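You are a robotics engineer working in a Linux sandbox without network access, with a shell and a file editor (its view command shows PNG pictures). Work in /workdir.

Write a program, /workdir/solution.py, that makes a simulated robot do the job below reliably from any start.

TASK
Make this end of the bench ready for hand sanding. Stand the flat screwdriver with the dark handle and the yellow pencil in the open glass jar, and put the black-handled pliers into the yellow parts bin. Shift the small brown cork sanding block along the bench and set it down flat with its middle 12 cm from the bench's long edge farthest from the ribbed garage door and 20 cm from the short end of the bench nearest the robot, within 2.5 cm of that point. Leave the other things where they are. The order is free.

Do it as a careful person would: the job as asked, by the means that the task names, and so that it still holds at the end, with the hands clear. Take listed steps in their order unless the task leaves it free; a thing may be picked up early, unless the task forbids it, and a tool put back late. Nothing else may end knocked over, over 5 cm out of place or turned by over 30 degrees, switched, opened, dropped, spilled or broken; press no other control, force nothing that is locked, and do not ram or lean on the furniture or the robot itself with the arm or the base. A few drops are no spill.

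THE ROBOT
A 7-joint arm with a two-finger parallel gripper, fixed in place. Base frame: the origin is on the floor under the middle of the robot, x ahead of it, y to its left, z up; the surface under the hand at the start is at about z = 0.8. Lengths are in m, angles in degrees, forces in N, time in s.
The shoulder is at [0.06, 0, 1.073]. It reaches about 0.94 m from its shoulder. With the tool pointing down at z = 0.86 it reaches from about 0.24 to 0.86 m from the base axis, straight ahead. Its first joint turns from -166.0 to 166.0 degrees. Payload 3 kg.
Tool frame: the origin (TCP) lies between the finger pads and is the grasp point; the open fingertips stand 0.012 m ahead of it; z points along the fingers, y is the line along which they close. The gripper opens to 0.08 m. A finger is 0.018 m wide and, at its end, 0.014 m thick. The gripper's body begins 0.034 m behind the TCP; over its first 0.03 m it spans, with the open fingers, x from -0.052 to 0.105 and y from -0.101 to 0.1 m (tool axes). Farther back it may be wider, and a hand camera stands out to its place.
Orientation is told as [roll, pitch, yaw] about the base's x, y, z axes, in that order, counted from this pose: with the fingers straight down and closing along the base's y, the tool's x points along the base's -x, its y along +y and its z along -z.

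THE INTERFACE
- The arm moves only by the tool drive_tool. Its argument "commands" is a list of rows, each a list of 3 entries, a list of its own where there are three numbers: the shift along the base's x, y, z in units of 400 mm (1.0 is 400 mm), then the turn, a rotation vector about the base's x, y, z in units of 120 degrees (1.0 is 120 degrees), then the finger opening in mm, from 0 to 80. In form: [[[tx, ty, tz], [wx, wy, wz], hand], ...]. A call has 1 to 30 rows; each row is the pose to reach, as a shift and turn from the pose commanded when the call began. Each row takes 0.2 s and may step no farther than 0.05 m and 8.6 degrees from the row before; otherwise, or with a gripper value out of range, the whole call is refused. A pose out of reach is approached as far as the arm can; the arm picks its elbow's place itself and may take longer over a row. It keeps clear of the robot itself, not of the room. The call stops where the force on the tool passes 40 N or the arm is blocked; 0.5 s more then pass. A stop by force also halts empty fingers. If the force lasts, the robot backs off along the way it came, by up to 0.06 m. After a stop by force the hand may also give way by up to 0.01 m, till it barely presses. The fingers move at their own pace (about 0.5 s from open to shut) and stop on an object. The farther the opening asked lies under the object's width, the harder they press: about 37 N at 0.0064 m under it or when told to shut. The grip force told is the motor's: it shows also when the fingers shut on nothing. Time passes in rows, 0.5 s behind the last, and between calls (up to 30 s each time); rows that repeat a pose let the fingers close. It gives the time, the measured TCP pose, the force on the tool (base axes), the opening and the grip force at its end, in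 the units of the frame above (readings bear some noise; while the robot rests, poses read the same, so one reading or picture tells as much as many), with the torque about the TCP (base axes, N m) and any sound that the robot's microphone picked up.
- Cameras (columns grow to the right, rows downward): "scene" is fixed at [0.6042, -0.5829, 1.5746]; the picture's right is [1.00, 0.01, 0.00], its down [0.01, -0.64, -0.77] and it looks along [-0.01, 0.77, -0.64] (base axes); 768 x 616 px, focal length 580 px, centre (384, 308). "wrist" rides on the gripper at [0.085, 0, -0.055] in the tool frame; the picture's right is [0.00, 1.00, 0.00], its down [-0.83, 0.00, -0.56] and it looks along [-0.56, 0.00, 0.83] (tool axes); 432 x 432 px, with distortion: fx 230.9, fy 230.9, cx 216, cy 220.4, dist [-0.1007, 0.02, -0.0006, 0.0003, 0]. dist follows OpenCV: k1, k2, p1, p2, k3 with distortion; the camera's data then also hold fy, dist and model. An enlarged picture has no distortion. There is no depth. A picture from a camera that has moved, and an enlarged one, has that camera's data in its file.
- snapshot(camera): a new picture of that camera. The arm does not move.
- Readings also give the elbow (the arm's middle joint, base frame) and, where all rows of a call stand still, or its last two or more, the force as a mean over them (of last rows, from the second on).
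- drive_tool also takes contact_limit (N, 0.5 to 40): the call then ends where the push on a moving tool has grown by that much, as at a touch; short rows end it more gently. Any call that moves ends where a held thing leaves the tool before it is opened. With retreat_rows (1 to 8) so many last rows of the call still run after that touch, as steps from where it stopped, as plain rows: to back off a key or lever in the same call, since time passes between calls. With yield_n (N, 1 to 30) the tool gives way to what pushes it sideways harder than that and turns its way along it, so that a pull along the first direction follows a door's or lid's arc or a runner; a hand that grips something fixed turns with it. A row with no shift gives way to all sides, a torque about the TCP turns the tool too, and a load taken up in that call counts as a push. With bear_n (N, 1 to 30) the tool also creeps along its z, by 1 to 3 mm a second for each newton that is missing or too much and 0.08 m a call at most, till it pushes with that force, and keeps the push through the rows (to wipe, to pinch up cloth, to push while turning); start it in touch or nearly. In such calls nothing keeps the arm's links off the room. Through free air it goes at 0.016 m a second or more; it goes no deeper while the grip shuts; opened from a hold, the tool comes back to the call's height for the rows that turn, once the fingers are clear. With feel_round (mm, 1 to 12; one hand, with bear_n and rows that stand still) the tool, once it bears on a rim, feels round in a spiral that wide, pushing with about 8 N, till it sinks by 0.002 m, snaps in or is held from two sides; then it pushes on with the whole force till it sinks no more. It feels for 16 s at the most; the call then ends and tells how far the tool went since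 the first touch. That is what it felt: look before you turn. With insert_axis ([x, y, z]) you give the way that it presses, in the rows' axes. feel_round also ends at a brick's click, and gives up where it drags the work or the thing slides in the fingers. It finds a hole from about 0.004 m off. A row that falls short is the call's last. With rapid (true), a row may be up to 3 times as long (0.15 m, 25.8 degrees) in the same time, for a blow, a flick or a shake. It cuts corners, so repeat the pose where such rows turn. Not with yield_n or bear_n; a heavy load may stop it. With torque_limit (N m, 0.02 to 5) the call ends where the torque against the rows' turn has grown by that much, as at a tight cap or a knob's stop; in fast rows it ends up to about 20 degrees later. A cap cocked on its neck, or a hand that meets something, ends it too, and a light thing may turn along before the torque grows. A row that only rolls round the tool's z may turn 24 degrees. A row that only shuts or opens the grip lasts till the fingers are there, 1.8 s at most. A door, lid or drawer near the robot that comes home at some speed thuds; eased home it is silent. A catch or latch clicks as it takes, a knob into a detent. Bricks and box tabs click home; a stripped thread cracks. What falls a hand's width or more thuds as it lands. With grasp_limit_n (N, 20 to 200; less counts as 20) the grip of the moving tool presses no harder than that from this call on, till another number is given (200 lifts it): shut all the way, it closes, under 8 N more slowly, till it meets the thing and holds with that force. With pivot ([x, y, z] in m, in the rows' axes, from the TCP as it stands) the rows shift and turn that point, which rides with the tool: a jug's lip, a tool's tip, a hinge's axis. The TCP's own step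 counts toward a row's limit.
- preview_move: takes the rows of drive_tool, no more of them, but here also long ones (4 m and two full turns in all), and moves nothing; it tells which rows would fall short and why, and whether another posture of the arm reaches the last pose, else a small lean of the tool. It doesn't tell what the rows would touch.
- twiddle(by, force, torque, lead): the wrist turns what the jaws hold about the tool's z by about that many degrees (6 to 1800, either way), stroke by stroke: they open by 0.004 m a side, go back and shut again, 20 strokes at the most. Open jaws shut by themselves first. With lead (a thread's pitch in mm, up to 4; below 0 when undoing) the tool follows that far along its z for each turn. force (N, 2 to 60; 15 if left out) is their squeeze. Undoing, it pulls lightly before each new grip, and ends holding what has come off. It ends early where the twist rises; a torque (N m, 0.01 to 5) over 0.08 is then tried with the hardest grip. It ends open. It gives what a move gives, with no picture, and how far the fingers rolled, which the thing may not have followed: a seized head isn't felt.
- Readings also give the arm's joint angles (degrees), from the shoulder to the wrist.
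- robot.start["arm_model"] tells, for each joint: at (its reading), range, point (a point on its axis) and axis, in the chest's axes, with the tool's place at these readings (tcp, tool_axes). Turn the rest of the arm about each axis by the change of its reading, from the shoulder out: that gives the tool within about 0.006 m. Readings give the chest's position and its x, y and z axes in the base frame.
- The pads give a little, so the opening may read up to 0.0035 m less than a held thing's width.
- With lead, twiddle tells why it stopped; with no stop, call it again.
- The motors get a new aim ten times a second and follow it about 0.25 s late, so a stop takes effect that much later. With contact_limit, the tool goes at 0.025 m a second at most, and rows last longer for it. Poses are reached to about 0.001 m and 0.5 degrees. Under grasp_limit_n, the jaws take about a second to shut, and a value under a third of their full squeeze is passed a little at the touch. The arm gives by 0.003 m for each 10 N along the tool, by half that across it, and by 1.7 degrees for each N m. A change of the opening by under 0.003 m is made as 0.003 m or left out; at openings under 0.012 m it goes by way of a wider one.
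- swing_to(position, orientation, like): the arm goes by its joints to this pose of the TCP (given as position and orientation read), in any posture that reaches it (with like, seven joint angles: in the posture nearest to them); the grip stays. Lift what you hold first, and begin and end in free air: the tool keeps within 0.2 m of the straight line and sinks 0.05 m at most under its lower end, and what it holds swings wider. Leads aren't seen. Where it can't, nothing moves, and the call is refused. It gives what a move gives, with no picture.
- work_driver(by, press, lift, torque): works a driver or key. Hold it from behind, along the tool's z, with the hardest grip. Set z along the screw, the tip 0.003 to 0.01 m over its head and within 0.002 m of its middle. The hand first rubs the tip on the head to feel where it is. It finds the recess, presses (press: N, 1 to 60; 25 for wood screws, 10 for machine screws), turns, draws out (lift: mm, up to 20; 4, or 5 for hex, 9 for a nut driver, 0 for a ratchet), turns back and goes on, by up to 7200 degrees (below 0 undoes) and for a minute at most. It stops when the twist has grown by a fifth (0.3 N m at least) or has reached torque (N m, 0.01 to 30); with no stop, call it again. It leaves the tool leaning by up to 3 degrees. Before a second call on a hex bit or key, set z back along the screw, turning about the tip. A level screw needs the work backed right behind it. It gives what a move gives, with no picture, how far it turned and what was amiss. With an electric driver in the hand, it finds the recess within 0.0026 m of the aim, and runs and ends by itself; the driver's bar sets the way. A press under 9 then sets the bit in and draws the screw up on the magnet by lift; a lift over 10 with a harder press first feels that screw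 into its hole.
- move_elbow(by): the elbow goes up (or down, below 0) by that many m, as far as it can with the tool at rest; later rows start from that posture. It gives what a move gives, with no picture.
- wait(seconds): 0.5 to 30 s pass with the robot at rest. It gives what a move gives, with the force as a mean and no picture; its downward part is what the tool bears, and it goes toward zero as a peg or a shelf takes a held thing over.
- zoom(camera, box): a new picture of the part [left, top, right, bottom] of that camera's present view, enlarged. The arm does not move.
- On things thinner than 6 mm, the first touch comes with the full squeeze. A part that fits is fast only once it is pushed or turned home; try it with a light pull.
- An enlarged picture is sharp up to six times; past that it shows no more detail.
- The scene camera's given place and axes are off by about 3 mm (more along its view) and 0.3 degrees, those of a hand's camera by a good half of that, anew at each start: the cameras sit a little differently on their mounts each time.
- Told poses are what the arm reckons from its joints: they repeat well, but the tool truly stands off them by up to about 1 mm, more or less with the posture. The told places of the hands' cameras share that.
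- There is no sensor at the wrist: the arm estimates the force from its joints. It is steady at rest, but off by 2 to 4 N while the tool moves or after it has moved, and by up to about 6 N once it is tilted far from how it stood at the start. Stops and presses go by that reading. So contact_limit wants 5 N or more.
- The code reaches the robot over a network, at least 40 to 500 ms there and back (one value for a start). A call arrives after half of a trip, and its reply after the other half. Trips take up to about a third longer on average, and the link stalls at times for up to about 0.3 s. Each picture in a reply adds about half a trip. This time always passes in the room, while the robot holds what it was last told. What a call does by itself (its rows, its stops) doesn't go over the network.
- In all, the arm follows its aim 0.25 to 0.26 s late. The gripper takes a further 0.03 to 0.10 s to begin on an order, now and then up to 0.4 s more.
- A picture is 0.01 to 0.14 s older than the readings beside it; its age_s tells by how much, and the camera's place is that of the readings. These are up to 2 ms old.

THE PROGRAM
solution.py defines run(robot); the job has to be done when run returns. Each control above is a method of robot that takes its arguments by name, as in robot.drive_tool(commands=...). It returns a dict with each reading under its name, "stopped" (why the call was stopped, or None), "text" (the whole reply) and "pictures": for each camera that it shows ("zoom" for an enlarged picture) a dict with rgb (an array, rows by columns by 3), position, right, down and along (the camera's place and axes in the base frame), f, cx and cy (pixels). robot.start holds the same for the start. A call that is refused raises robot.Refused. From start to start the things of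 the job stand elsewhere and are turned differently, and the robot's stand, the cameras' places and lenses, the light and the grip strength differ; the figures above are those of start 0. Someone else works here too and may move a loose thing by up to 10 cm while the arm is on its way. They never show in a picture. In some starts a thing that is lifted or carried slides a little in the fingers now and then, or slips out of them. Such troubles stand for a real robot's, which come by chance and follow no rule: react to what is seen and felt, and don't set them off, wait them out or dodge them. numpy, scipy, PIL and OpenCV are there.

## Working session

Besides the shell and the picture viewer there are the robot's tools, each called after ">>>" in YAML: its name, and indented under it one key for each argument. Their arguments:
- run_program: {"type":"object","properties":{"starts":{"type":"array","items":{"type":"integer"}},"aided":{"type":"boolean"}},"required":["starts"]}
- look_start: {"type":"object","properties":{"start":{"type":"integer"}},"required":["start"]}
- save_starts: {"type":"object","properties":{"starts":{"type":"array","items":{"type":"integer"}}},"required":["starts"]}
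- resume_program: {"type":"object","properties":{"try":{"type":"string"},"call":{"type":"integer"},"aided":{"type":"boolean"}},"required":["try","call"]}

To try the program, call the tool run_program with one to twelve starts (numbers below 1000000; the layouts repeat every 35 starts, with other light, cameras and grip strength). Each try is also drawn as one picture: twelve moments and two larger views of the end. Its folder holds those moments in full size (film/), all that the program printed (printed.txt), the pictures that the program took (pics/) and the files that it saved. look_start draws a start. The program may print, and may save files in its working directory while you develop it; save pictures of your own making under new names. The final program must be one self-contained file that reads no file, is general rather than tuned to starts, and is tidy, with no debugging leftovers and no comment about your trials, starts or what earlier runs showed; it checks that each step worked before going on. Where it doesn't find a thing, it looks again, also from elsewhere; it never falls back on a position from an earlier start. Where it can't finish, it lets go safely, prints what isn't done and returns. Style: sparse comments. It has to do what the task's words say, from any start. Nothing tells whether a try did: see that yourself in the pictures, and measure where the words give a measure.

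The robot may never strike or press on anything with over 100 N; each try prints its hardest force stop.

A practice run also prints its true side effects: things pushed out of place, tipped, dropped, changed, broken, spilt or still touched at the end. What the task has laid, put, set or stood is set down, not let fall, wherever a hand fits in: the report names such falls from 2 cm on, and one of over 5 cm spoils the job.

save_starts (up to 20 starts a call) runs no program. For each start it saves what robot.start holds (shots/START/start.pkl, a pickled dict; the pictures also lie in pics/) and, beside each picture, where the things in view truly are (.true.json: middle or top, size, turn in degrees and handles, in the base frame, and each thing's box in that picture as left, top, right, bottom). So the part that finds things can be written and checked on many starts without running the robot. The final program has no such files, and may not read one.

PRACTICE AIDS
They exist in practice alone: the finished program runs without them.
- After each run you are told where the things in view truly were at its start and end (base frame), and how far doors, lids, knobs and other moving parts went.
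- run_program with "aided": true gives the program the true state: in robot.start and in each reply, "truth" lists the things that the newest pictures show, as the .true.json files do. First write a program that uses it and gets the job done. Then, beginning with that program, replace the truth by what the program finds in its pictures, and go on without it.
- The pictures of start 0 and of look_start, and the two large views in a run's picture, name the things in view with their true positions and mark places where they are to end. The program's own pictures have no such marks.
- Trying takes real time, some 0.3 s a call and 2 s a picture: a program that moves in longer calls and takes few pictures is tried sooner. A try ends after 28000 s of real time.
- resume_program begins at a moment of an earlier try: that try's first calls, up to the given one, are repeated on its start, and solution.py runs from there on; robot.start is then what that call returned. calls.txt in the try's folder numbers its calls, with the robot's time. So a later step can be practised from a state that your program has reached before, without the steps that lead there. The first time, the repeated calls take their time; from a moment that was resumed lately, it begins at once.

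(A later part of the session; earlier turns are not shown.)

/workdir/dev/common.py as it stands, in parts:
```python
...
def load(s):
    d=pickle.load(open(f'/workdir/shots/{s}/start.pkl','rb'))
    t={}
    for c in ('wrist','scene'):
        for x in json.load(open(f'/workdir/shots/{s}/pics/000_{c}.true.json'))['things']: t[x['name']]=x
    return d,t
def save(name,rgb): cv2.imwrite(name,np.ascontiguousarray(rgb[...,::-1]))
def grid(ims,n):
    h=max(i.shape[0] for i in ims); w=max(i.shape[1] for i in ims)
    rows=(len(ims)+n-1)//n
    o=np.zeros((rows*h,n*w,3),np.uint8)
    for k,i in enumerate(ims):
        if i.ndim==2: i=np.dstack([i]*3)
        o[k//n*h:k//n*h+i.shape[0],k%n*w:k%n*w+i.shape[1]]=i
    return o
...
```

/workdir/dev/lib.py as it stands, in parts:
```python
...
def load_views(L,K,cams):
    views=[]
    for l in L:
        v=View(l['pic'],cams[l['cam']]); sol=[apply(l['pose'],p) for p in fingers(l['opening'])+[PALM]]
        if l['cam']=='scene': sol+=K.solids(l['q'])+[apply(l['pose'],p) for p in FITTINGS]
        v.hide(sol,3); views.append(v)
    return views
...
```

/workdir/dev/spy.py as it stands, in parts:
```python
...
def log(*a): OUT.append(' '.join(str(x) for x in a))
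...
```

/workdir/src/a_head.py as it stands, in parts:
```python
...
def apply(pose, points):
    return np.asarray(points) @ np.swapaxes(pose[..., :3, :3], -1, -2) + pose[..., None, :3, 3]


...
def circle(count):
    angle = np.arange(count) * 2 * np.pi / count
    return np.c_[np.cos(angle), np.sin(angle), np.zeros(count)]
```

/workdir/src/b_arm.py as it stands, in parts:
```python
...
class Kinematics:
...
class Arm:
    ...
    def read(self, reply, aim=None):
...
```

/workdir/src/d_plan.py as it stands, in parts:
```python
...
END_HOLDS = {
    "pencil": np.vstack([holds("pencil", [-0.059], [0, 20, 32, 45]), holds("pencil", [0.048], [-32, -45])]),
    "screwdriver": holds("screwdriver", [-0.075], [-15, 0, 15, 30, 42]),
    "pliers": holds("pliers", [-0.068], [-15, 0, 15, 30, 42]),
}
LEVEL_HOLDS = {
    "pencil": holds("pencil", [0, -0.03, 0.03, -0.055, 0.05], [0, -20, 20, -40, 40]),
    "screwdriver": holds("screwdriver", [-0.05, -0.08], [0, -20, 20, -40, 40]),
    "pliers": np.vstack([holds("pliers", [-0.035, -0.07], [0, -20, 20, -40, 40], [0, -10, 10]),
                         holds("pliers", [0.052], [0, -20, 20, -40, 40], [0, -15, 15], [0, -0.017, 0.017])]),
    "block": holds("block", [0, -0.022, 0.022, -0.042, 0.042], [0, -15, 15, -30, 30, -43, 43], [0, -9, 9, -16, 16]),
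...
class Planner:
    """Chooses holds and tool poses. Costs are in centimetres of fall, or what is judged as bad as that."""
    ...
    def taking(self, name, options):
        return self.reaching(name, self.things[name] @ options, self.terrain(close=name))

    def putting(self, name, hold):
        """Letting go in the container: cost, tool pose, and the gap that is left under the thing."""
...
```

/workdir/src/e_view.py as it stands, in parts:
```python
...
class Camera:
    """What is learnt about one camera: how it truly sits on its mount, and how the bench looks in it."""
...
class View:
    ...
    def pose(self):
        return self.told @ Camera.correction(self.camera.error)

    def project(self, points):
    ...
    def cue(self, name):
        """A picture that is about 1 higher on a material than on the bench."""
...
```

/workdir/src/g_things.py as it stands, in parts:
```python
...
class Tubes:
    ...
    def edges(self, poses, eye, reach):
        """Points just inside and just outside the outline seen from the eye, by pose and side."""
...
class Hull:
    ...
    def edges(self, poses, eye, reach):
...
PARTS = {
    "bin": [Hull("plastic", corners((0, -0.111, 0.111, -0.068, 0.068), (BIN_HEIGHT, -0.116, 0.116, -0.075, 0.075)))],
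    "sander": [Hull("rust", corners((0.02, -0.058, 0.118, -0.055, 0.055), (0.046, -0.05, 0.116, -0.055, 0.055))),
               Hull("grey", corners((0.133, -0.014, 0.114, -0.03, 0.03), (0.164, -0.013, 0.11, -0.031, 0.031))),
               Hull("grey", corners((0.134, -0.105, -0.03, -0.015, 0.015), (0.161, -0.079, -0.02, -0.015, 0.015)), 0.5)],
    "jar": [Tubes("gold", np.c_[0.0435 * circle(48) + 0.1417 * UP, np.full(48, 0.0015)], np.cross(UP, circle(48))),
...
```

>>> run_program:
  starts: [35,41,51,44,39,66]
  aided: true

```text
start 35: the program ran to its end; ended at 363 s after 160 calls; force stops 0; side effects: bench pliers was dropped, not set down; pliers was let fall 17 cm into its place; picture: runs/011_start35/film.png
truly, at the start (base frame, m): flat screwdriver middle [0.527, 0.058, 0.813], turned -78.0 degrees; brush jar middle [0.701, 0.351, 0.879], turned 168.0 degrees; pencil middle [0.587, 0.175, 0.804], turned -32.0 degrees; pliers middle [0.721, -0.15, 0.808], turned 140.0 degrees; parts bin middle [0.892, 0.305, 0.862], turned -51.0 degrees; sanding block middle [0.402, 0.214, 0.815], turned -45.0 degrees; long mitred rail middle [0.387, 0.409, 0.819], turned 43.0 degrees
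truly, at the end (base frame, m): flat screwdriver middle [0.702, 0.349, 0.903], turned -72.0 degrees; brush jar middle [0.701, 0.351, 0.879], turned 168.0 degrees; pencil middle [0.706, 0.358, 0.872], turned -67.0 degrees; pliers middle [0.693, 0.032, 0.816], turned 128.0 degrees; parts bin middle [0.892, 0.305, 0.862], turned -51.0 degrees; sanding block middle [0.604, -0.079, 0.815], turned -45.0 degrees; bench top top [0.092, 0.856, 0.8], turned -45.0 degrees; sheet sander switch middle [0.809, 0.013, 0.969], slid to 0.0 (shut 0.0, open 0.01); rear paper clamp middle [0.794, -0.059, 0.819], turned to -0.0 degrees (shut 0.0, open 70.0); sheet sander middle [0.81, 0.004, 0.883], turned 97.0 degrees; front paper clamp middle [0.772, 0.121, 0.819], turned to 0.1 degrees (shut 0.0, open 70.0)
truly, parts that move: front paper clamp turns from 0 (shut) to 70 (open) degrees: -0 at the start, -0 to 0.1 on the way, 0.1 at the end; sheet sander switch slides from 0 (shut) to 10 (open) mm: 0 at the start, 0 to 0 on the way, 0 at the end; rear paper clamp turns from 0 (shut) to 70 (open) degrees: -0 at the start, -0 to -0 on the way, -0 at the end
pencil: found no room to set the pencil down
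pliers: found no room to set the pliers down

start 41: the program ran to its end; ended at 448 s after 246 calls; force stops 0; side effects: none; picture: runs/011_start41/film.png
truly, at the start (base frame, m): flat screwdriver middle [0.164, 0.669, 0.813], turned -123.0 degrees; brush jar middle [0.434, 0.836, 0.879], turned -20.0 degrees; pencil middle [0.289, 0.709, 0.804], turned -77.0 degrees; pliers middle [0.154, 0.428, 0.808], turned 83.0 degrees; parts bin middle [0.674, 0.634, 0.862], turned -56.0 degrees; sanding block middle [0.026, 0.685, 0.815], turned -90.0 degrees
truly, at the end (base frame, m): flat screwdriver middle [0.433, 0.835, 0.904], turned -92.0 degrees; brush jar middle [0.434, 0.836, 0.879], turned -20.0 degrees; pencil middle [0.435, 0.835, 0.865], turned -26.0 degrees; pliers middle [0.66, 0.617, 0.812], turned 35.0 degrees; parts bin middle [0.677, 0.637, 0.862], turned -56.0 degrees; sanding block middle [0.121, 0.521, 0.815], turned -90.0 degrees; sheet sander switch middle [0.331, 0.437, 0.969], slid to 0.0 (shut 0.0, open 0.01); rear paper clamp middle [0.27, 0.397, 0.819], turned to -0.0 degrees (shut 0.0, open 70.0); sheet sander middle [0.325, 0.43, 0.883], turned 52.0 degrees; front paper clamp middle [0.381, 0.54, 0.819], turned to -0.0 degrees (shut 0.0, open 70.0)
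truly, parts that move: sheet sander switch slides from 0 (shut) to 10 (open) mm: 0 at the start, 0 to 0 on the way, 0 at the end; front paper clamp turns from 0 (shut) to 70 (open) degrees: -0 at the start, -0 to -0 on the way, -0 at the end; rear paper clamp turns from 0 (shut) to 70 (open) degrees: -0 at the start, -0 to -0 on the way, -0 at the end
screwdriver: could not get the fingers round the screwdriver
screwdriver: could not get the fingers round the screwdriver

start 51: the program ran to its end; ended at 570 s after 259 calls; force stops 0; side effects: bench pliers on the floor; picture: runs/011_start51/film.png
truly, at the start (base frame, m): flat screwdriver middle [0.376, -0.208, 0.813], turned -168.0 degrees; brush jar middle [0.718, -0.3, 0.879], turned -115.0 degrees; pencil middle [0.494, -0.269, 0.804], turned -122.0 degrees; pliers middle [0.157, -0.394, 0.808], turned 29.0 degrees; parts bin middle [0.723, -0.597, 0.862], turned 34.0 degrees; sanding block middle [0.488, -0.085, 0.815], turned -135.0 degrees; bench top top [1.174, 0.226, 0.8], turned -135.0 degrees; sheet sander switch middle [0.331, -0.49, 0.969], slid to 0.0 (shut 0.0, open 0.01); sheet sander middle [0.322, -0.492, 0.883], turned 7.0 degrees; front paper clamp middle [0.439, -0.453, 0.819], turned to -0.0 degrees (shut 0.0, open 70.0); rear paper clamp middle [0.259, -0.475, 0.819], turned to -0.0 degrees (shut 0.0, open 70.0)
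truly, at the end (base frame, m): flat screwdriver middle [0.718, -0.301, 0.904], turned -123.0 degrees; brush jar middle [0.718, -0.3, 0.879], turned -115.0 degrees; pencil middle [0.726, -0.306, 0.872], turned -94.0 degrees; parts bin middle [0.723, -0.597, 0.862], turned 34.0 degrees; sanding block middle [0.242, -0.284, 0.815], turned 45.0 degrees; bench top top [1.174, 0.226, 0.8], turned -135.0 degrees; sheet sander switch middle [0.331, -0.49, 0.969], slid to 0.0 (shut 0.0, open 0.01); rear paper clamp middle [0.259, -0.475, 0.819], turned to -0.0 degrees (shut 0.0, open 70.0); sheet sander middle [0.322, -0.492, 0.883], turned 7.0 degrees; front paper clamp middle [0.439, -0.453, 0.819], turned to -0.0 degrees (shut 0.0, open 70.0)
truly, parts that move: sheet sander switch slides from 0 (shut) to 10 (open) mm: 0 at the start, 0 to 0 on the way, 0 at the end; front paper clamp turns from 0 (shut) to 70 (open) degrees: -0 at the start, -0 to -0 on the way, -0 at the end; rear paper clamp turns from 0 (shut) to 70 (open) degrees: -0 at the start, -0 to -0 on the way, -0 at the end
pliers: found no room to set the pliers down
pliers: cannot find the pliers
screwdriver: found no way to bring the screwdriver into the jar
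screwdriver: found no way to bring the screwdriver into the jar
pliers: cannot find the pliers
pliers: cannot find the pliers
screwdriver: found no way to bring the screwdriver into the jar
pliers: cannot find the pliers
Not done: the pliers.

start 44: the program ran to its end; ended at 524 s after 252 calls; force stops 0; side effects: none; picture: runs/011_start44/film.png
truly, at the start (base frame, m): flat screwdriver middle [0.331, 0.464, 0.813], turned -33.0 degrees; brush jar middle [0.124, 0.753, 0.879], turned 84.0 degrees; pencil middle [0.291, 0.589, 0.804], turned 13.0 degrees; pliers middle [0.478, 0.332, 0.808], turned -2.0 degrees; parts bin middle [0.359, 0.871, 0.862], turned 78.0 degrees; sanding block middle [0.101, 0.385, 0.815], turned 0.0 degrees; bench top top [-0.54, 0.72, 0.8], turned 0.0 degrees
truly, at the end (base frame, m): flat screwdriver middle [0.125, 0.753, 0.904], turned -21.0 degrees; brush jar middle [0.124, 0.753, 0.879], turned 84.0 degrees; pencil middle [0.125, 0.762, 0.872], turned -4.0 degrees; pliers middle [0.348, 0.907, 0.846], turned 105.0 degrees; parts bin middle [0.36, 0.906, 0.862], turned 76.0 degrees; sanding block middle [0.479, 0.422, 0.815], turned -1.0 degrees; bench top top [-0.54, 0.72, 0.8], turned 0.0 degrees; sheet sander switch middle [0.563, 0.631, 0.969], slid to 0.0 (shut 0.0, open 0.01); rear paper clamp middle [0.603, 0.57, 0.819], turned to -0.0 degrees (shut 0.0, open 70.0); sheet sander middle [0.57, 0.625, 0.883], turned 142.0 degrees; front paper clamp middle [0.46, 0.681, 0.819], turned to -0.0 degrees (shut 0.0, open 70.0)
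truly, parts that move: sheet sander switch slides from 0 (shut) to 10 (open) mm: 0 at the start, 0 to 0 on the way, 0 at the end; rear paper clamp turns from 0 (shut) to 70 (open) degrees: -0 at the start, -0 to -0 on the way, -0 at the end; front paper clamp turns from 0 (shut) to 70 (open) degrees: -0 at the start, -0 to -0 on the way, -0 at the end
pliers: could not get the fingers round the pliers
screwdriver: cannot find the screwdriver

start 39: the program ran to its end; ended at 623 s after 345 calls; force stops 0; side effects: none; picture: runs/011_start39/film.png
truly, at the start (base frame, m): flat screwdriver middle [0.164, 0.569, 0.813], turned -123.0 degrees; brush jar middle [0.472, 0.743, 0.879], turned -22.0 degrees; pencil middle [0.289, 0.609, 0.804], turned -77.0 degrees; pliers middle [0.062, 0.285, 0.808], turned -103.0 degrees; parts bin middle [0.68, 0.424, 0.862], turned 174.0 degrees; sanding block middle [0.36, 0.731, 0.815], turned -90.0 degrees; sheet sander switch middle [0.331, 0.337, 0.969], slid to 0.0 (shut 0.0, open 0.01); sheet sander middle [0.325, 0.33, 0.883], turned 52.0 degrees; rear paper clamp middle [0.27, 0.297, 0.819], turned to -0.0 degrees (shut 0.0, open 70.0); front paper clamp middle [0.381, 0.44, 0.819], turned to -0.0 degrees (shut 0.0, open 70.0)
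truly, at the end (base frame, m): flat screwdriver middle [0.164, 0.569, 0.813], turned -123.0 degrees; brush jar middle [0.472, 0.743, 0.879], turned -22.0 degrees; pencil middle [0.478, 0.755, 0.874], turned 33.0 degrees; pliers middle [0.677, 0.416, 0.812], turned -92.0 degrees; parts bin middle [0.68, 0.423, 0.862], turned 174.0 degrees; sanding block middle [0.12, 0.425, 0.815], turned 25.0 degrees; sheet sander switch middle [0.331, 0.337, 0.969], slid to 0.0 (shut 0.0, open 0.01); sheet sander middle [0.325, 0.33, 0.883], turned 52.0 degrees; rear paper clamp middle [0.27, 0.297, 0.819], turned to -0.0 degrees (shut 0.0, open 70.0); front paper clamp middle [0.381, 0.44, 0.819], turned to -0.0 degrees (shut 0.0, open 70.0)
truly, parts that move: sheet sander switch slides from 0 (shut) to 10 (open) mm: 0 at the start, 0 to 0 on the way, 0 at the end; rear paper clamp turns from 0 (shut) to 70 (open) degrees: -0 at the start, -0 to -0 on the way, -0 at the end; front paper clamp turns from 0 (shut) to 70 (open) degrees: -0 at the start, -0 to -0 on the way, -0 at the end
screwdriver: could not get the fingers round the screwdriver
screwdriver: could not get the fingers round the screwdriver
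screwdriver: could not get the fingers round the screwdriver
screwdriver: could not get the fingers round the screwdriver
block: found no way to bring the block to its place
block: found no way to bring the block to its place
screwdriver: could not get the fingers round the screwdriver
Not done: the screwdriver.

start 66: the program ran to its end; ended at 418 s after 203 calls; force stops 0; side effects: sanding block was dropped, not set down; sanding block was let fall 18 cm into its place; picture: runs/011_start66/film.png
truly, at the start (base frame, m): flat screwdriver middle [0.114, 0.619, 0.813], turned -123.0 degrees; brush jar middle [0.384, 0.802, 0.879], turned 41.0 degrees; pencil middle [0.239, 0.659, 0.804], turned -77.0 degrees; pliers middle [0.062, 0.381, 0.808], turned -105.0 degrees; parts bin middle [0.667, 0.503, 0.862], turned -20.0 degrees; sanding block middle [0.232, 0.821, 0.815], turned -90.0 degrees; sheet sander switch middle [0.281, 0.387, 0.969], slid to 0.0 (shut 0.0, open 0.01)
truly, at the end (base frame, m): flat screwdriver middle [0.385, 0.801, 0.904], turned -84.0 degrees; brush jar middle [0.384, 0.802, 0.879], turned 41.0 degrees; pencil middle [0.388, 0.81, 0.872], turned -19.0 degrees; pliers middle [0.673, 0.493, 0.812], turned 69.0 degrees; parts bin middle [0.668, 0.506, 0.862], turned -20.0 degrees; sanding block middle [0.073, 0.472, 0.815], turned 88.0 degrees; sheet sander switch middle [0.281, 0.387, 0.969], slid to 0.0 (shut 0.0, open 0.01); sheet sander middle [0.275, 0.38, 0.883], turned 52.0 degrees; front paper clamp middle [0.331, 0.49, 0.819], turned to -0.0 degrees (shut 0.0, open 70.0)
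truly, parts that move: sheet sander switch slides from 0 (shut) to 10 (open) mm: 0 at the start, 0 to 0 on the way, 0 at the end; front paper clamp turns from 0 (shut) to 70 (open) degrees: -0 at the start, -0 to -0 on the way, -0 at the end; rear paper clamp turns from 0 (shut) to 70 (open) degrees: -0 at the start, -0 to -0 on the way, -0 at the end
pliers: the pliers is not where it was
pliers: the pliers is not where it was
block: found no room to set the block down
```

```bash
cd /workdir && python dev/sum.py 011; grep -n -B14 -A22 "PRINT pencil" runs/011_start35/log.txt | cut -c1-170 | head -60
```

```text
011_start35 SURVEY T:pen L {28 [ 1 -0 10] 0 -> [-0 -0 9] 2} {31 [-0 -0 9] 2 -> [ 1 -0 6] -0} 
    !!31 PRINT pencil: found no room to set the pencil down
    ASIDE L SURVEY T:pen P (g4 l0) C 0.84 T:pli L {90 [48 0 26] -160 -> [ 5 0 67] -103} 
    !!90 PRINT pliers: found no room to set the pliers down
    ASIDE L SURVEY 0.066 T:scr P {121 [72 1 25] 18 -> [71 1 37] 25} (g0 l-4) C 0.62 T:blo L {147 [ 0 1 19] 0 -> [-3 1 21] -1}  cpu 49
011_start39 SURVEY T:pen L T:pen P (g5 l-0) C 0.75 T:pli P {75 [56 0 43] 30 -> [49 0 53] 39} {79 [49 0 53] 39 -> [47 0 54] 40} (g0 l8) [drop 51 t1] C 0.188 T:scr 
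    !!112 PRINT screwdriver: could not get the fingers round the screwdriver
    ASIDE SURVEY T:scr 
    !!148 PRINT screwdriver: could not get the fingers round the screwdriver
    ASIDE SURVEY T:scr 
    !!184 PRINT screwdriver: could not get the fingers round the screwdriver
    ASIDE SURVEY T:scr 
    !!220 PRINT screwdriver: could not get the fingers round the screwdriver
    ASIDE SURVEY T:blo 
    !!244 PRINT block: found no way to bring the block to its place
    ASIDE SURVEY T:blo 
    !!268 PRINT block: found no way to bring the block to its place
    ASIDE SURVEY T:scr 
    !!304 PRINT screwdriver: could not get the fingers round the screwdriver
    ASIDE SURVEY T:blo L {333 [-36  6 30] 165 -> [-39  6 29] 164} 
    !!343 PRINT Not done: the screwdriver.
     cpu 105
011_start41 SURVEY T:pen L T:pen P (g16 l0) C 0.73 T:pli L T:pli P <110 parts bin 5> (g0 l-7) [drop 42 t1] C 0.192 T:scr 
    !!137 PRINT screwdriver: could not get the fingers round the screwdriver
    ASIDE SURVEY T:scr 
    !!172 PRINT screwdriver: could not get the fingers round the screwdriver
    ASIDE SURVEY T:scr P {211 [69 0 5] 3 -> [79 0 5] -0} (g0 l-3) C 0.29 T:blo L  cpu 59
011_start44 SURVEY T:pen L T:pen P (g5 l-0) C 0.73 T:pli L {89 [-35  0  6] -180 -> [-34  0  4] -177} T:pli 
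    !!132 PRINT pliers: could not get the fingers round the pliers
    ASIDE SURVEY T:pli P {163 [-56 -1 42] 150 -> [-5 -1 80] 96} {166 [-5 -1 80] 96 -> [ 5 -1 45] 94} <169 parts bin 10> (g5 l23) {175 [ 5 -1 45] 94 -> [ 3 -1 37] 97} <178 parts bin 6> <181 parts bin 19> (g26 l1) [drop 25 t41] C 0.002 0.031 
    !!188 PRINT screwdriver: cannot find the screwdriver
    ASIDE SURVEY T:scr P {216 [63 -2 43] 33 -> [67 -2 43] 34} (g0 l-4) C 0.57 T:blo L  cpu 65
011_start51 SURVEY T:pen L T:pen P (g4 l0) C 0.78 T:pli L {78 [ 63 -12 32] 20 -> [ 1 -8 52] 81} 
    !!78 PRINT pliers: found no room to set the pliers down
    ASIDE L SURVEY 0.000 
    !!95 PRINT pliers: cannot find the pliers
    ASIDE SURVEY T:scr 
    !!118 PRINT screwdriver: found no way to bring the screwdriver into the jar
    ASIDE SURVEY T:scr 
    !!143 PRINT screwdriver: found no way to bring the screwdriver into the jar
    ASIDE SURVEY 0.000 
    !!157 PRINT pliers: cannot find the pliers
    ASIDE SURVEY 0.000 
    !!170 PRINT pliers: cannot find the pliers
    ASIDE SURVEY T:scr 
    !!193 PRINT screwdriver: found no way to bring the screwdriver into the jar
    ASIDE SURVEY T:scr P {223 [75 0 6] 3 -> [66 0 1] 4} (g0 l7) C 0.52 T:blo L 
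    !!256 PRINT pliers: cannot find the pliers
    ASIDE 
    !!259 PRINT Not done: the pliers.
     cpu 100
011_start66 SURVEY T:pen L T:pen P (g13 l-1) C 0.76 T:pli 
    !!73 PRINT pliers: the pliers is not where it was
    ASIDE SURVEY T:pli 
    !!99 PRINT pliers: the pliers is not where it was
    ASIDE SURVEY T:scr P {129 [72 0 25] 18 -> [74 0 24] 18} (g0 l-1) C 0.65 T:pli P {154 [-56  0 42] 150 -> [-51  0 38] 153} {157 [-51  0 38] 153 -> [-53  0 41] 150} {161 [-53  0 41] 150 -> [-49  0 37] 153} {164 [-49  0 37] 153 -> [-54  0 44] 149} <169 parts bin 3> (g0 l-7) [drop 43 t1] C 0.204 T:blo L {189 [-29  7 37] -30 -> [-29  6 32] -28} 
    !!189 PRINT block: found no room to set the block down
    ASIDE L SURVEY  cpu 63
16-18 drive 48.2 [0.587, 0.176, 0.873] q [14, 19, 4, 126, -2, 35, -38] F 0.7 op 0.0258   
17-   see pencil [0.587 0.177 0.804] -122 err [0. 2.] [0.89 0.85 1.84]
18-21 drive 52.6 [0.587, 0.176, 0.824] q [15, 25, 4, 126, -3, 30, -38] F 0.8 op 0.0258   
19-22 drive 55.8 [0.587, 0.176, 0.813] q [15, 26, 4, 126, -3, 28, -37] F 1.7 op 0.0258  stopped in row 11: the force on the tool changed by as much as was asked; the comm
20-23 drive 56.9 [0.587, 0.176, 0.814] q [15, 26, 4, 126, -3, 28, -37] F 1.1 op 0.0258   
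21-   see pencil [0.589 0.179 0.804] -122 err [2. 4.] [0.82 0.8  1.2 ]
22-25 drive 59.4 [0.587, 0.176, 0.814] q [15, 26, 4, 126, -3, 28, -37] F 0.9 op 0.0064   
23-26 drive 60.9 [0.587, 0.176, 0.831] q [14, 24, 4, 126, -3, 30, -38] F -0.7 op 0.0064 pencil t90 inhand [ 0.  1. 10.]  
24-27 drive 63.6 [0.587, 0.175, 0.994] q [13, 6, 5, 123, -1, 51, -39] F -0.7 op 0.0064 pencil t90 inhand [ 1.  1. 10.]  
25-== lay cpu 16
26-28 drive 70.4 [0.58, -0.138, 0.993] q [-3, 4, -12, 126, 1, 50, 24] F 1.1 op 0.0064 pencil t90 inhand [ 0. -0. 10.]  
27-   hold pencil [ 1. -0. 10.] 0 -> [-0. -0.  9.] 2
28-31 drive 73.0 [0.581, -0.138, 0.992] q [-3, 4, -12, 125, 2, 52, 23] F 0.4 op 0.0064 pencil t88 inhand [ 1.  0. 10.]  
29-   hold pencil [-0. -0.  9.] 2 -> [ 1. -0.  6.] -0
30:PRINT pencil: found no room to set the pencil down
31-== put_aside cpu 17
32-== lay cpu 17
33-== survey cpu 17
34-34 drive 81.3 [0.663, -0.021, 1.205] q [4, 2, -2, 99, -14, 72, -118] F -0.2 op 0.08 pencil t90 inhand [-56. 130. 400.]  
35-37 drive 86.5 [0.839, 0.233, 1.124] q [20, 43, 1, 52, -20, 68, -74] F 1.7 op 0.08   
36-40 drive 92.4 [0.525, 0.19, 1.144] q [22, -1, 1, 106, -2, 89, -8] F 0.2 op 0.08   
37-43 drive 97.9 [0.712, 0.329, 1.199] q [26, 31, -6, 59, 20, 84, 77] F -0.6 op 0.08   
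38-   see bin [0.892 0.304 0.8  ] -141 err [ 0. -1.] [0.76]
39-   see sander [0.809 0.003 0.8  ] 97 err [-1. -1.] [0.54]
40-   see jar [0.701 0.35  0.8  ] 135 err [-0. -1.] [0.35]
41-   see block [0.4   0.214 0.8  ] 136 err [-2. -0.] [0.73]
42-   see screwdriver [0.525 0.06  0.812] -78 err [-2.  2.] [0.47]
43-   see pliers [ 0.715 -0.155  0.808] 140 err [-6. -5.] [0.65]
44-   see pencil [ 0.578 -0.134  0.804] 140 err [-1.  0.] [0.88]
45-== take pencil cpu 26
46-46 drive 114.2 [0.625, -0.174, 0.994] q [-14, 43, -13, 67, 20, 115, 14] F 0.8 op 0.0255   
47-   see screwdriver [0.525 0.062 0.812] -78 err [-2.  4.] [0.3  0.26 0.96]
48-   see pencil [ 0.578 -0.133  0.804] 140 err [-1.  1.] [0.8  0.8  0.79]
49-49 drive 121.9 [0.625, -0.174, 0.875] q [-12, 51, -14, 72, 22, 103, 11] F -0.3 op 0.0255   
50-   see screwdriver [0.533 0.034 0.812] -80 err [  6. -24.] [0.36 0.24 0.58]
51-   see pencil [ 0.578 -0.133  0.804] 140 err [-1.  1.] [0.86 0.85 1.2 ]
52-52 drive 126.6 [0.625, -0.174, 0.895] q [-12, 49, -14, 72, 21, 105, 11] F -2.3 op 0.0255   
```

```bash
cd /workdir && cat > dev/lg.py <<'E'
import sys,re,glob
d=glob.glob(f'/workdir/runs/{sys.argv[1]}_start{sys.argv[2]}')[0]; a,b=int(sys.argv[3]),int(sys.argv[4]); n=0
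for l in open(d+'/log.txt').read().split('\n'):
    m=re.match(r'(\d+) ',l)
    if m: n=int(m[1])
    if a<=n<=b:
        if len(sys.argv)<6: l=re.sub(r' q \[.*?\]','',l)
        print(re.sub(r' +',' ',l.replace('stopped in row','STOP').replace('the force on the tool changed by as much as was asked; the commanded','touch').replace(' drive',''))[:200])
E
python dev/lg.py 011 35 84 95; echo; python dev/lg.py 011 51 72 82; echo;  python dev/lg.py 011 44 157 186; echo; python dev/lg.py 011 39 69 84
```

```text
84 198.8 [0.673, -0.121, 0.815] F 2.9 op 0.0763 STOP 12: touch po 
85 199.9 [0.673, -0.122, 0.816] F 2.1 op 0.0763 
 see pliers [ 0.716 -0.156 0.808] 140 err [-5. -6.] [0.54 0.59 0.81]
87 203.2 [0.673, -0.121, 0.816] F 2.1 op 0.0238 
88 204.7 [0.674, -0.121, 0.836] F 0.1 op 0.0241 pliers t10 inhand [44. -8. 35.] 
89 207.2 [0.674, -0.12, 0.995] F -0.9 op 0.0238 pliers t54 inhand [ 4. -9. 62.] 
== lay cpu 35
90 210.8 [0.63, -0.044, 0.994] F -1.4 op 0.0238 pliers t55 inhand [ 3. -8. 62.] 
 see screwdriver [0.528 0.053 0.812] -79 err [ 1. -5.] [0.3 0.27 0.41]
 hold pliers [48. 0. 26.] -160 -> [ 5. 0. 67.] -103
PRINT pliers: found no room to set the pliers down
== put_aside cpu 36
== lay cpu 36
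93 214.3 [0.63, -0.045, 1.012] F -1.5 op 0.0238 pliers t55 inhand [ 3. -8. 62.] 
94 216.4 [0.63, -0.044, 1.117] F -1.5 op 0.0238 pliers t55 inhand [ 2. -9. 62.] 
== survey cpu 36
95 223.8 [0.706, -0.046, 1.137] F -0.2 op 0.0795 pliers t125 inhand [ 1. 64. 324.] 

72 163.6 [0.092, -0.423, 0.815] F 3.2 op 0.0764 STOP 11: touch po 
73 164.5 [0.092, -0.423, 0.816] F 2.9 op 0.0764 
 see pliers [ 0.154 -0.387 0.808] 30 err [-3. 7.] [0.53 0.53 0.47]
75 166.6 [0.092, -0.423, 0.816] F 5.8 op 0.057 
76 167.9 [0.092, -0.423, 0.835] F -1.9 op 0.0547 pliers t7 inhand [62. 2. 42.] 
77 170.3 [0.092, -0.423, 0.996] F -3.1 op 0.054 pliers t72 inhand [-6. -3. 84.] 
== lay cpu 22
78 172.9 [0.138, -0.35, 0.995] F -0.5 op 0.054 pliers t72 inhand [-5. -3. 84.] 
 hold pliers [ 63. -12. 32.] 20 -> [ 1. -8. 52.] 81
PRINT pliers: found no room to set the pliers down
== put_aside cpu 22
== lay cpu 22
81 175.0 [0.138, -0.349, 1.013] F -3.4 op 0.054 pliers t72 inhand [-5. -3. 84.] 
82 176.7 [0.138, -0.35, 1.106] F -3.3 op 0.054 pliers t73 inhand [-6. -3. 83.] 
== survey cpu 22

157 333.9 [0.567, 0.418, 0.815] F 0.0 op 0.076 STOP 12: touch po 
158 334.8 [0.567, 0.418, 0.816] F -2.5 op 0.076 
 see pliers [0.506 0.424 0.808] 173 err [ 4. -23.] [ 0.24 -0.03 1.2 ]
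160 337.4 [0.567, 0.418, 0.816] F -2.4 op 0.0543 
161 338.8 [0.567, 0.418, 0.835] F -3.3 op 0.0543 pliers t5 inhand [-53. -9. 48.] 
162 341.2 [0.567, 0.419, 0.995] F -2.6 op 0.0543 pliers t33 inhand [-29. -11. 69.] 
== put_in cpu 50
163 347.6 [0.344, 0.836, 1.123] F -4.0 op 0.0524 pliers t126 inhand [-2. -8. 80.] 
 see bin [0.362 0.872 0.8 ] -12 err [3. 1.] [0.48 0.49 1.72]
 hold pliers [-56. -1. 42.] 150 -> [-5. -1. 80.] 96
166 355.1 [0.379, 0.809, 1.108] F -1.9 op 0.0524 pliers t58 inhand [-2. -8. 80.] 
 see bin [0.361 0.872 0.8 ] -12 err [2. 1.] [0.52 0.52 1.51]
 hold pliers [-5. -1. 80.] 96 -> [ 5. -1. 45.] 94
169 358.5 [0.367, 0.809, 1.093] F -2.6 op 0.0524 pliers t58 inhand [-0. -8. 80.] 
 see bin [0.361 0.872 0.8 ] -12 err [2. 1.] [0.55 0.55 1.69]
 hold pliers [ 5. -1. 45.] 94 -> [ 5. -1. 45.] 94
 MOVED parts bin [0.359, 0.871, 0.862] [0.361, 0.881, 0.863] 78.0 79.0 tilt 0
172 367.0 [0.374, 0.825, 0.946] F -3.7 op 0.0524 pliers t55 inhand [-4. -7. 79.] STOP 9: touch pos 
 put pliers: gap 0.005 left 0.023
173 368.5 [0.373, 0.825, 0.965] F -4.2 op 0.0524 pliers t55 inhand [-4. -8. 79.] 
174 370.6 [0.367, 0.81, 1.093] F -3.5 op 0.0524 pliers t56 inhand [-3. -8. 80.] 
175 372.0 [0.326, 0.823, 1.094] F -2.4 op 0.0524 pliers t57 inhand [-3. -8. 80.] 
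 see bin [0.363 0.882 0.8 ] -11 err [2. 1.] [0.51 0.24 1.67]
 hold pliers [ 5. -1. 45.] 94 -> [ 3. -1. 37.] 97
178 374.7 [0.309, 0.853, 1.079] F -2.8 op 0.0524 pliers t55 inhand [-1. -8. 80.] 
 see bin [0.363 0.882 0.8 ] -11 err [2. 1.] [0.47 0.48 1.52]
 hold pliers [ 3. -1. 37.] 97 -> [ 3. -1. 37.] 97
 MOVED parts bin [0.361, 0.881, 0.863] [0.361, 0.887, 0.863] 79.0 78.0 tilt 0
181 382.3 [0.313, 0.864, 0.944] F 2.3 op 0.0524 pliers t55 inhand [ 0. -8. 80.] 
 MOVED parts bin [0.361, 0.887, 0.863] [0.36, 0.906, 0.863] 78.0 76.0 tilt 0
182 384.9 [0.313, 0.865, 0.93] F 1.3 op 0.0524 pliers t47 inhand [-9. -6. 78.] 
 put pliers: gap 0.026 left 0.001
 MOVED pliers [0.329, 0.915, 0.871] [0.348, 0.907, 0.846] 79.0 105.0 tilt 41
183 386.8 [0.313, 0.864, 0.93] F -0.7 op 0.0654 
184 388.2 [0.312, 0.864, 0.947] F 0.0 op 0.0654 
185 389.5 [0.312, 0.864, 0.999] F -1.0 op 0.0654 
== confirm pliers cpu 53
 see bin [0.361 0.907 0.8 ] -14 err [1. 1.] [ 0.56 -0.02 1.46]
 dark share 0.002

69 146.2 [0.088, 0.354, 0.815] F 3.3 op 0.0757 STOP 11: touch po 
70 147.0 [0.088, 0.354, 0.816] F -1.2 op 0.0757 
 see pliers [0.07 0.281 0.808] -103 err [ 8. -4.] [0.46 0.42 0.65]
72 149.3 [0.088, 0.354, 0.816] F -1.4 op 0.0538 
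73 150.6 [0.088, 0.354, 0.836] F -1.6 op 0.0538 pliers t1 inhand [59. 7. 44.] 
74 152.8 [0.088, 0.354, 0.995] F -2.3 op 0.0538 pliers t1 inhand [58. 8. 44.] 
== put_in cpu 26
75 158.2 [0.686, 0.453, 1.084] F -4.1 op 0.0538 pliers t49 inhand [48. 8. 57.] 
 see bin [0.681 0.423 0.8 ] 84 err [ 1. -1.] [0.68 0.68 1.7 ]
 hold pliers [56. 0. 43.] 30 -> [49. 0. 53.] 39
78 160.2 [0.68, 0.448, 1.102] F -3.0 op 0.0538 pliers t49 inhand [49. 8. 58.] 
79 161.6 [0.665, 0.437, 1.086] F -2.8 op 0.0538 pliers t41 inhand [48. 8. 58.] 
 see bin [0.681 0.423 0.8 ] 84 err [ 1. -1.] [0.68 0.68 1.86]
 hold pliers [49. 0. 53.] 39 -> [47. 0. 54.] 40
82 163.3 [0.664, 0.437, 1.088] F -1.4 op 0.0538 pliers t41 inhand [48. 8. 58.] 
83 164.4 [0.662, 0.435, 1.086] F -3.4 op 0.0538 pliers t40 inhand [48. 8. 58.] 
 see bin [0.681 0.423 0.8 ] 84 err [ 1. -1.] [0.67 0.67 1.86]
 hold pliers [47. 0. 54.] 40 -> [47. 0. 54.] 40
```

```bash
cd /workdir && python dev/lg.py 011 39 90 112; echo; python dev/lg.py 011 41 118 137 | grep see; echo;  python dev/lg.py 011 44 95 132 | grep -v "^[0-9]"; echo; python dev/lg.py 011 66 62 73
```

```text
90 178.2 [0.683, 0.449, 0.992] F -0.7 op 0.0658 
== confirm pliers cpu 28
 dark share 0.188
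== take screwdriver cpu 28
93 185.3 [0.205, 0.631, 0.996] F -0.7 op 0.0517 
 see sander [0.326 0.332 0.8 ] 53 err [1. 2.] [0.24 0.23 0.31]
 see screwdriver [0.164 0.568 0.812] -123 err [ 0. -1.] [0.62 0.6 0.91]
96 191.7 [0.205, 0.632, 0.878] F -0.3 op 0.0517 
 see screwdriver [0.151 0.547 0.812] -123 err [-13. -22.] [0.58 0.46 1.2 ]
99 194.3 [0.205, 0.632, 0.897] F -1.4 op 0.0517 
100 195.9 [0.206, 0.632, 0.994] F -0.2 op 0.0517 
101 197.2 [0.193, 0.611, 0.994] F 0.2 op 0.0517 
 see screwdriver [0.163 0.565 0.812] -123 err [-1. -4.] [0.63 0.43 0.9 ]
104 199.8 [0.205, 0.629, 0.995] F -1.0 op 0.0517 
 see sander [0.326 0.332 0.8 ] 53 err [1. 2.] [0.26 0.24 0.32]
 see screwdriver [0.164 0.568 0.812] -123 err [ 0. -1.] [0.62 0.59 0.91]
107 206.3 [0.204, 0.63, 0.878] F 0.3 op 0.0517 
 see screwdriver [0.15 0.547 0.812] -123 err [-14. -22.] [0.57 0.48 1.2 ]
110 208.8 [0.204, 0.63, 0.897] F -1.4 op 0.0517 
111 210.4 [0.205, 0.629, 0.995] F 0.1 op 0.0517 
112 211.7 [0.193, 0.61, 0.995] F -1.4 op 0.0517 
 see screwdriver [0.164 0.567 0.812] -123 err [-0. -2.] [0.63 0.42 0.9 ]
PRINT screwdriver: could not get the fingers round the screwdriver
== put_aside cpu 34

 see screwdriver [0.163 0.669 0.812] -123 err [-1. -0.] [0.59 0.59 1.72]
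 see screwdriver [0.168 0.676 0.812] -123 err [4. 7.] [0.45 0.37 0.31]
 see screwdriver [0.163 0.669 0.812] -123 err [-1. -0.] [0.59 0.53 1.72]
 see screwdriver [0.164 0.67 0.812] -123 err [-0. 1.] [0.6 0.6 1.72]
 see screwdriver [0.168 0.677 0.812] -123 err [4. 8.] [0.45 0.37 0.31]
 see screwdriver [0.164 0.669 0.812] -123 err [-0. -0.] [0.6 0.48 1.72]

 see pliers [0.501 0.439 0.808] 163 err [-1. -8.] [0.53 0.31 2.06]
== take pliers cpu 29
 see pliers [0.5 0.439 0.808] 163 err [-2. -8.] [0.54 0.54 2.11]
 see pliers [0.5 0.439 0.808] 163 err [-2. -8.] [0.49 0.49 1.95]
 see screwdriver [0.336 0.468 0.812] -14 err [5. 4.] [ 0.08 -0.06 0.68]
 see pliers [0.519 0.419 0.808] 177 err [ 17. -28.] [ 0.3 -0.05 1.2 ]
 see pliers [0.5 0.439 0.808] 163 err [-2. -8.] [ 0.58 -0. 2.09]
 see pliers [0.5 0.439 0.808] 163 err [-2. -8.] [0.54 0.54 2.11]
 see pliers [0.5 0.439 0.808] 163 err [-2. -8.] [0.49 0.49 1.97]
 see screwdriver [0.287 0.474 0.812] -40 err [-44. 10.] [ 0.01 -0.04 0.68]
 see pliers [0.52 0.415 0.808] -180 err [ 18. -32.] [ 0.31 -0.04 1.2 ]
 see pliers [0.501 0.439 0.808] 163 err [-1. -8.] [ 0.58 -0.03 2.1 ]
PRINT pliers: could not get the fingers round the pliers
== put_aside cpu 39

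64 135.3 [0.135, 0.503, 1.002] F -0.6 op 0.0765 
65 136.9 [0.088, 0.446, 0.995] F -0.8 op 0.0765 
 see pliers [0.071 0.38 0.808] -104 err [ 9. -1.] [0.56 0.56 2.01]
68 142.8 [0.088, 0.446, 0.875] F -0.5 op 0.0765 
 see pliers [0.072 0.383 0.808] -104 err [10. 2.] [0.43 0.44 1.67]
71 146.3 [0.088, 0.446, 0.828] F -0.6 op 0.0765 
72 149.2 [0.088, 0.447, 0.815] F -0.8 op 0.0765 STOP 12: touch po 
73 149.9 [0.088, 0.447, 0.816] F -1.4 op 0.0765 
 see pliers [0.061 0.376 0.808] -111 err [-1. -5.] [0.1 0.05 1.2 ]
PRINT pliers: the pliers is not where it was
== put_aside cpu 26
```

```bash
cd /workdir && cat >> dev/lib.py <<'E'
def load_run(r,s):
    D=pickle.load(open(glob.glob(f'/workdir/runs/{r}_start{s}')[0]+'/pics.pkl','rb')); K=Kinematics(D['start']); cams={'scene':Camera(1),'wrist':Camera(.6)}
    for k,(e,c) in D['cams'].items(): cams[k].error,cams[k].bench_colour=e,c
    for x in D['pics']: x['pic']['rgb']=cv2.imdecode(x['pic']['rgb'],1)
    D['K']=K; D['cameras']=cams; D['by']={x['n']:x for x in D['pics']}
    return D
def run_views(D,ns): return load_views([D['by'][n] for n in ns],D['K'],D['cameras'])
def draw(v,things,h=420,cue=None):
    im=(255*np.clip(v.rgb/220,0,1)**.7).astype(np.uint8) if cue is None else np.dstack([np.nan_to_num(v.cue(cue)*200+40).clip(0,255).astype(np.uint8)]*3)
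    k=h/im.shape[0]; im=cv2.resize(im,None,fx=k,fy=k,interpolation=cv2.INTER_AREA); m=cv2.resize(v.hidden,im.shape[1::-1],interpolation=cv2.INTER_NEAREST)
    cv2.drawContours(im,cv2.findContours(m,cv2.RETR_LIST,cv2.CHAIN_APPROX_NONE)[0],-1,(255,0,0),1)
    for n,p in things.items():
        for part in PARTS[n.split()[0]]:
            P=v.project(sum(part.edges(p[None],v.pose[:3,3],1e-5)).reshape(-1,3)/2)*k
            for x in P[np.isfinite(P).all(1)].clip(-9,5000): cv2.circle(im,(int(x[0]),int(x[1])),0,(0,255,255) if ' ' not in n else (255,0,255),-1)
    return im
E
cat > dev/vw.py <<'E'
from lib import *
import sys
ims=[]
for a in sys.argv[1:]:
    r,s,ns=a.split(':'); D=load_run(r,s)
    for n in map(int,ns.split(',')):
        x=D['by'][n]; th=dict(x['things'])
        if x['held']: th[x['held'][0]]=x['pose']@np.linalg.inv(x['held'][1])
        im=draw(run_views(D,[n])[0],th,400); cv2.putText(im,f'{s}:{n}',(4,14),0,.5,(0,255,0)); ims.append(im)
save('/workdir/v.png',grid(ims,3))
E
cd dev; python - <<'E'
from lib import *
for s,a,b in ((39,96,99),(44,100,112),(66,70,76)):
    D=load_run('011',s); print([(n,x['cam']) for n,x in D['by'].items() if a<=n<=b])
E
```

```text
[(97, 'wrist'), (98, 'scene')]
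[(101, 'wrist'), (102, 'scene'), (104, 'wrist'), (105, 'scene'), (107, 'wrist'), (108, 'scene'), (112, 'wrist')]
[(70, 'scene'), (74, 'wrist')]
```

```bash
cd /workdir/dev && python vw.py 011:39:97,98 011:44:112,108 011:66:74,70
```

```text
(no output)
```

View /workdir/v.png

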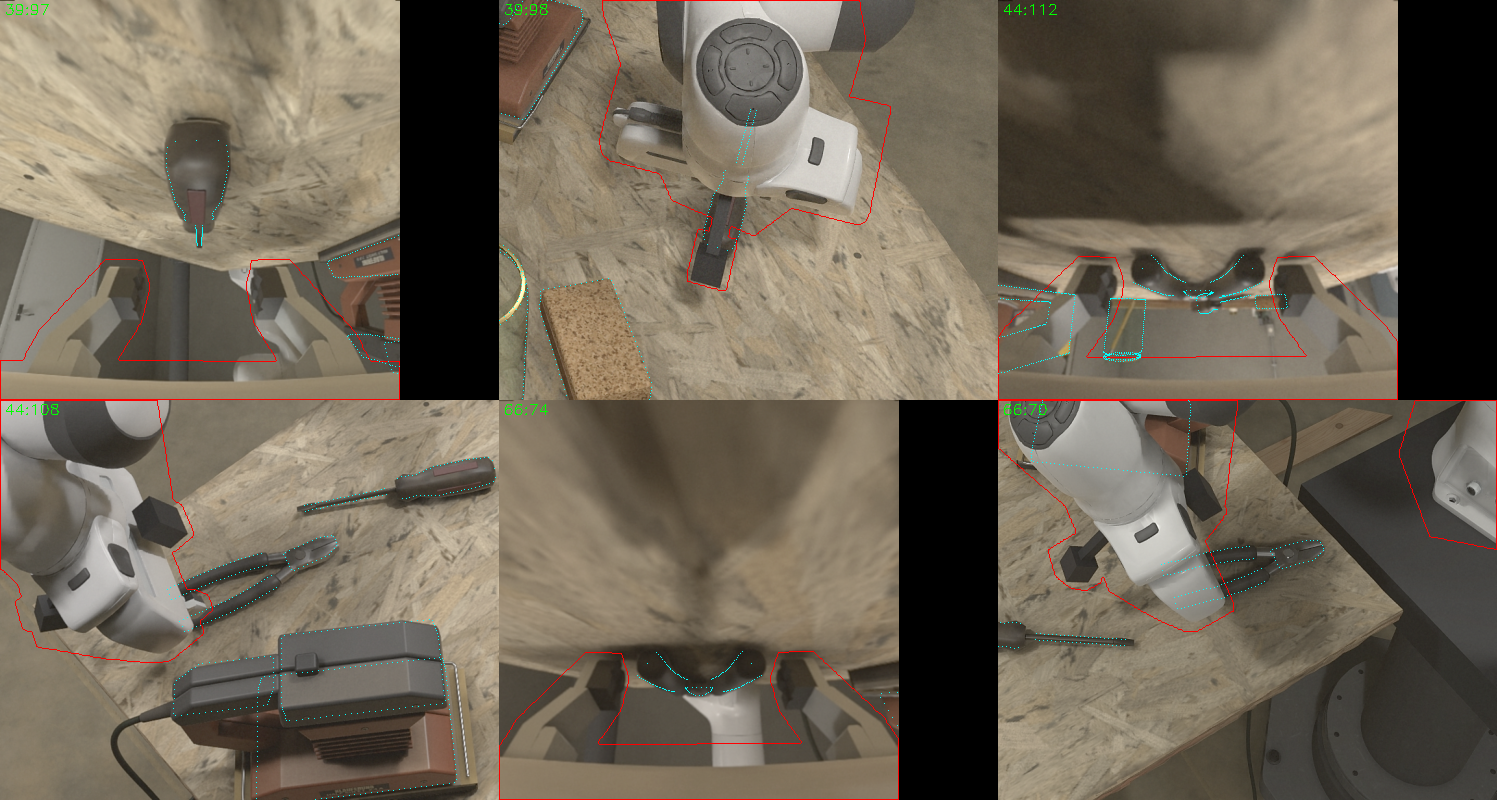

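```bash
cd /workdir && cat > dev/inh.py <<'E'
import sys,glob,re,numpy as np
for d in sorted(glob.glob(f'/workdir/runs/{sys.argv[1]}*')):
    o=[]; last=None
    for l in open(d+'/log.txt'):
        m=re.match(r'(\d+) .* op (\S+) (\w+) t(\d+) inhand \[(.*?)\]',l)
        if l.startswith('== take'): last=None
        if m:
            p=np.array(m[5].split(),float)
            if last is None: o.append(f'\n   {m[3][:5]} {m[1]}:{p.astype(int)} op{m[2]}'); last=p
            elif np.abs(p-last).max()>2.5 and np.abs(p-last).max()<100: o.append(f'{m[1]}:{p.astype(int)}'); last=p
    print(d.split('/')[-1],' '.join(o))
E
python dev/inh.py 011; python dev/lg.py 011 51 100 118 | grep -v "^[0-9]"
```

```text
011_start35 
   penci 26:[ 0  1 10] op0.0064 
   penci 65:[34  0 52] op0.0064 
   plier 88:[44 -8 35] op0.0241 89:[ 4 -9 62] 
   screw 119:[71  1 32] op0.031 125:[71  1 37] 
   block 145:[0 0 4] op0.0621
011_start39 
   penci 27:[-3  0 12] op0.0064 
   penci 50:[33  1 51] op0.0064 
   plier 73:[59  7 44] op0.0538 75:[48  8 57] 
   block 331:[-40   8  16] op0.065 333:[-44   3  17]
011_start41 
   penci 26:[0 0 9] op0.0063 
   penci 50:[43 -1 42] op0.0063 
   plier 73:[45 -8 25] op0.0235 
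   plier 104:[47  7 54] op0.0539 111:[50  7 51] 
   screw 209:[80 -1  5] op0.0309 
   block 235:[-1  0  4] op0.0621
011_start44 
   penci 26:[-1  0 10] op0.0068 
   penci 61:[34  1 51] op0.0068 
   plier 87:[-35  -6   6] op0.0543 97:[-35  -6   3] 
   plier 161:[-53  -9  48] op0.0543 162:[-29 -11  69] 163:[-2 -8 80] 182:[-9 -6 78] 
   screw 214:[64 -1 43] op0.0312 
   block 241:[1 0 4] op0.0619
011_start51 
   penci 28:[-6  0 12] op0.0065 
   penci 51:[35 -1 52] op0.0065 
   plier 76:[62  2 42] op0.0547 77:[-6 -3 84] 
   screw 221:[77  1  5] op0.0308 
   block 246:[0 0 3] op0.0619
011_start66 
   penci 27:[-2  0 13] op0.0063 
   penci 51:[43  0 42] op0.0063 
   screw 127:[75  1 25] op0.0309 
   plier 151:[-55  -9  43] op0.054 170:[-57 -10  40] 
   block 186:[-36   7  24] op0.0654
 see bin [ 0.722 -0.599 0.8 ] 124 err [-1. -2.] [0.64]
 see sander [ 0.324 -0.492 0.8 ] 7 err [ 2. -0.] [0.43]
 see jar [ 0.72 -0.301 0.8 ] 45 err [ 2. -1.] [0.4]
 see block [ 0.49 -0.086 0.8 ] 45 err [ 2. -1.] [0.77]
 see screwdriver [ 0.376 -0.209 0.812] -169 err [ 0. -1.] [0.36]
 see pliers [ 0.357 -0.196 0.808] 12 err [281. 595.] [0.19]
== take screwdriver cpu 39
 see sander [ 0.324 -0.491 0.8 ] 8 err [2. 1.] [0.2 0.21 0.62]
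 see screwdriver [ 0.378 -0.208 0.812] -169 err [ 2. -0.] [0.42 0.43 1.75]
 see sander [ 0.324 -0.491 0.8 ] 8 err [2. 1.] [0.2 0.21 0.62]
 see screwdriver [ 0.378 -0.208 0.812] -169 err [ 2. -0.] [0.48 0.48 1.57]
 see screwdriver [ 0.387 -0.207 0.812] -169 err [11. 1.] [0.49 0.4 0.21]
PRINT screwdriver: found no way to bring the screwdriver into the jar
== put_aside cpu 44
```

```bash
cd /workdir/dev && cat > t_r.py <<'E'
from lib import *
np.set_printoptions(linewidth=200,precision=1,suppress=True)
D=load_run('011',51); pl=Planner(D['K']); pl.bench=D['bench']
for n in [k for k in D['by'] if 100<k<125][::2]:
    pl.things.clear(); pl.things.update(D['by'][n]['things'])
    print(n,(pl.things['screwdriver'][:2,3]*1000),pl.taking('screwdriver',END_HOLDS['screwdriver']))
print(np.array([pl.putting('screwdriver',h)[0] for h in END_HOLDS['screwdriver']]),pl.taking('screwdriver',LEVEL_HOLDS['screwdriver']))
print(apply(np.linalg.inv(pl.things['screwdriver']),pl.things['block'][None,:3,3])*1000)
print({k:v[:2,3]*1000 for k,v in pl.things.items()})
E
python t_r.py; python lg.py 011 51 104 118 | grep "^[0-9]"
```

```text
101 [ 375.7 -208.8] [inf 0.5 inf 0.1 inf inf inf inf inf inf]
104 [ 375.7 -208.8] [inf 0.5 inf 0.1 inf inf inf inf inf inf]
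107 [ 375.7 -208.8] [inf 0.5 inf 0.1 inf inf inf inf inf inf]
110 [ 375.7 -208.8] [inf 0.5 inf 0.1 inf inf inf inf inf inf]
113 [ 376.1 -208.7] [inf 0.5 inf 0.1 inf inf inf inf inf inf]
116 [ 376.1 -208.7] [inf 0.5 inf 0.1 inf inf inf inf inf inf]
124 [ 387.5 -207. ] [inf inf inf inf inf inf inf inf inf inf]
[inf inf 3.3 1.5 1.1 1.1 1.  1.  0.9 0.9] [inf 0.1 inf 0.7 inf 0.  0.8 inf inf inf inf inf inf inf inf inf inf inf inf inf]
[[-123.5  -98.8  -19. ]]
{'bin': array([ 721.8, -598.5]), 'sander': array([ 323.5, -492.1]), 'jar': array([ 719.7, -300.6]), 'block': array([489.9, -85.6]), 'screwdriver': array([ 387.5, -207. ])}
105 233.9 [0.603, -0.563, 1.135] F -0.7 op 0.0798 
108 238.5 [0.354, -0.333, 1.205] F -0.2 op 0.0798 
111 251.8 [0.45, -0.194, 0.991] F 0.7 op 0.0517 
114 259.1 [0.449, -0.194, 0.878] F 1.5 op 0.0517 
117 263.6 [0.45, -0.194, 0.83] F 2.3 op 0.0517 
118 266.1 [0.45, -0.194, 0.818] F 1.2 op 0.0517 
```

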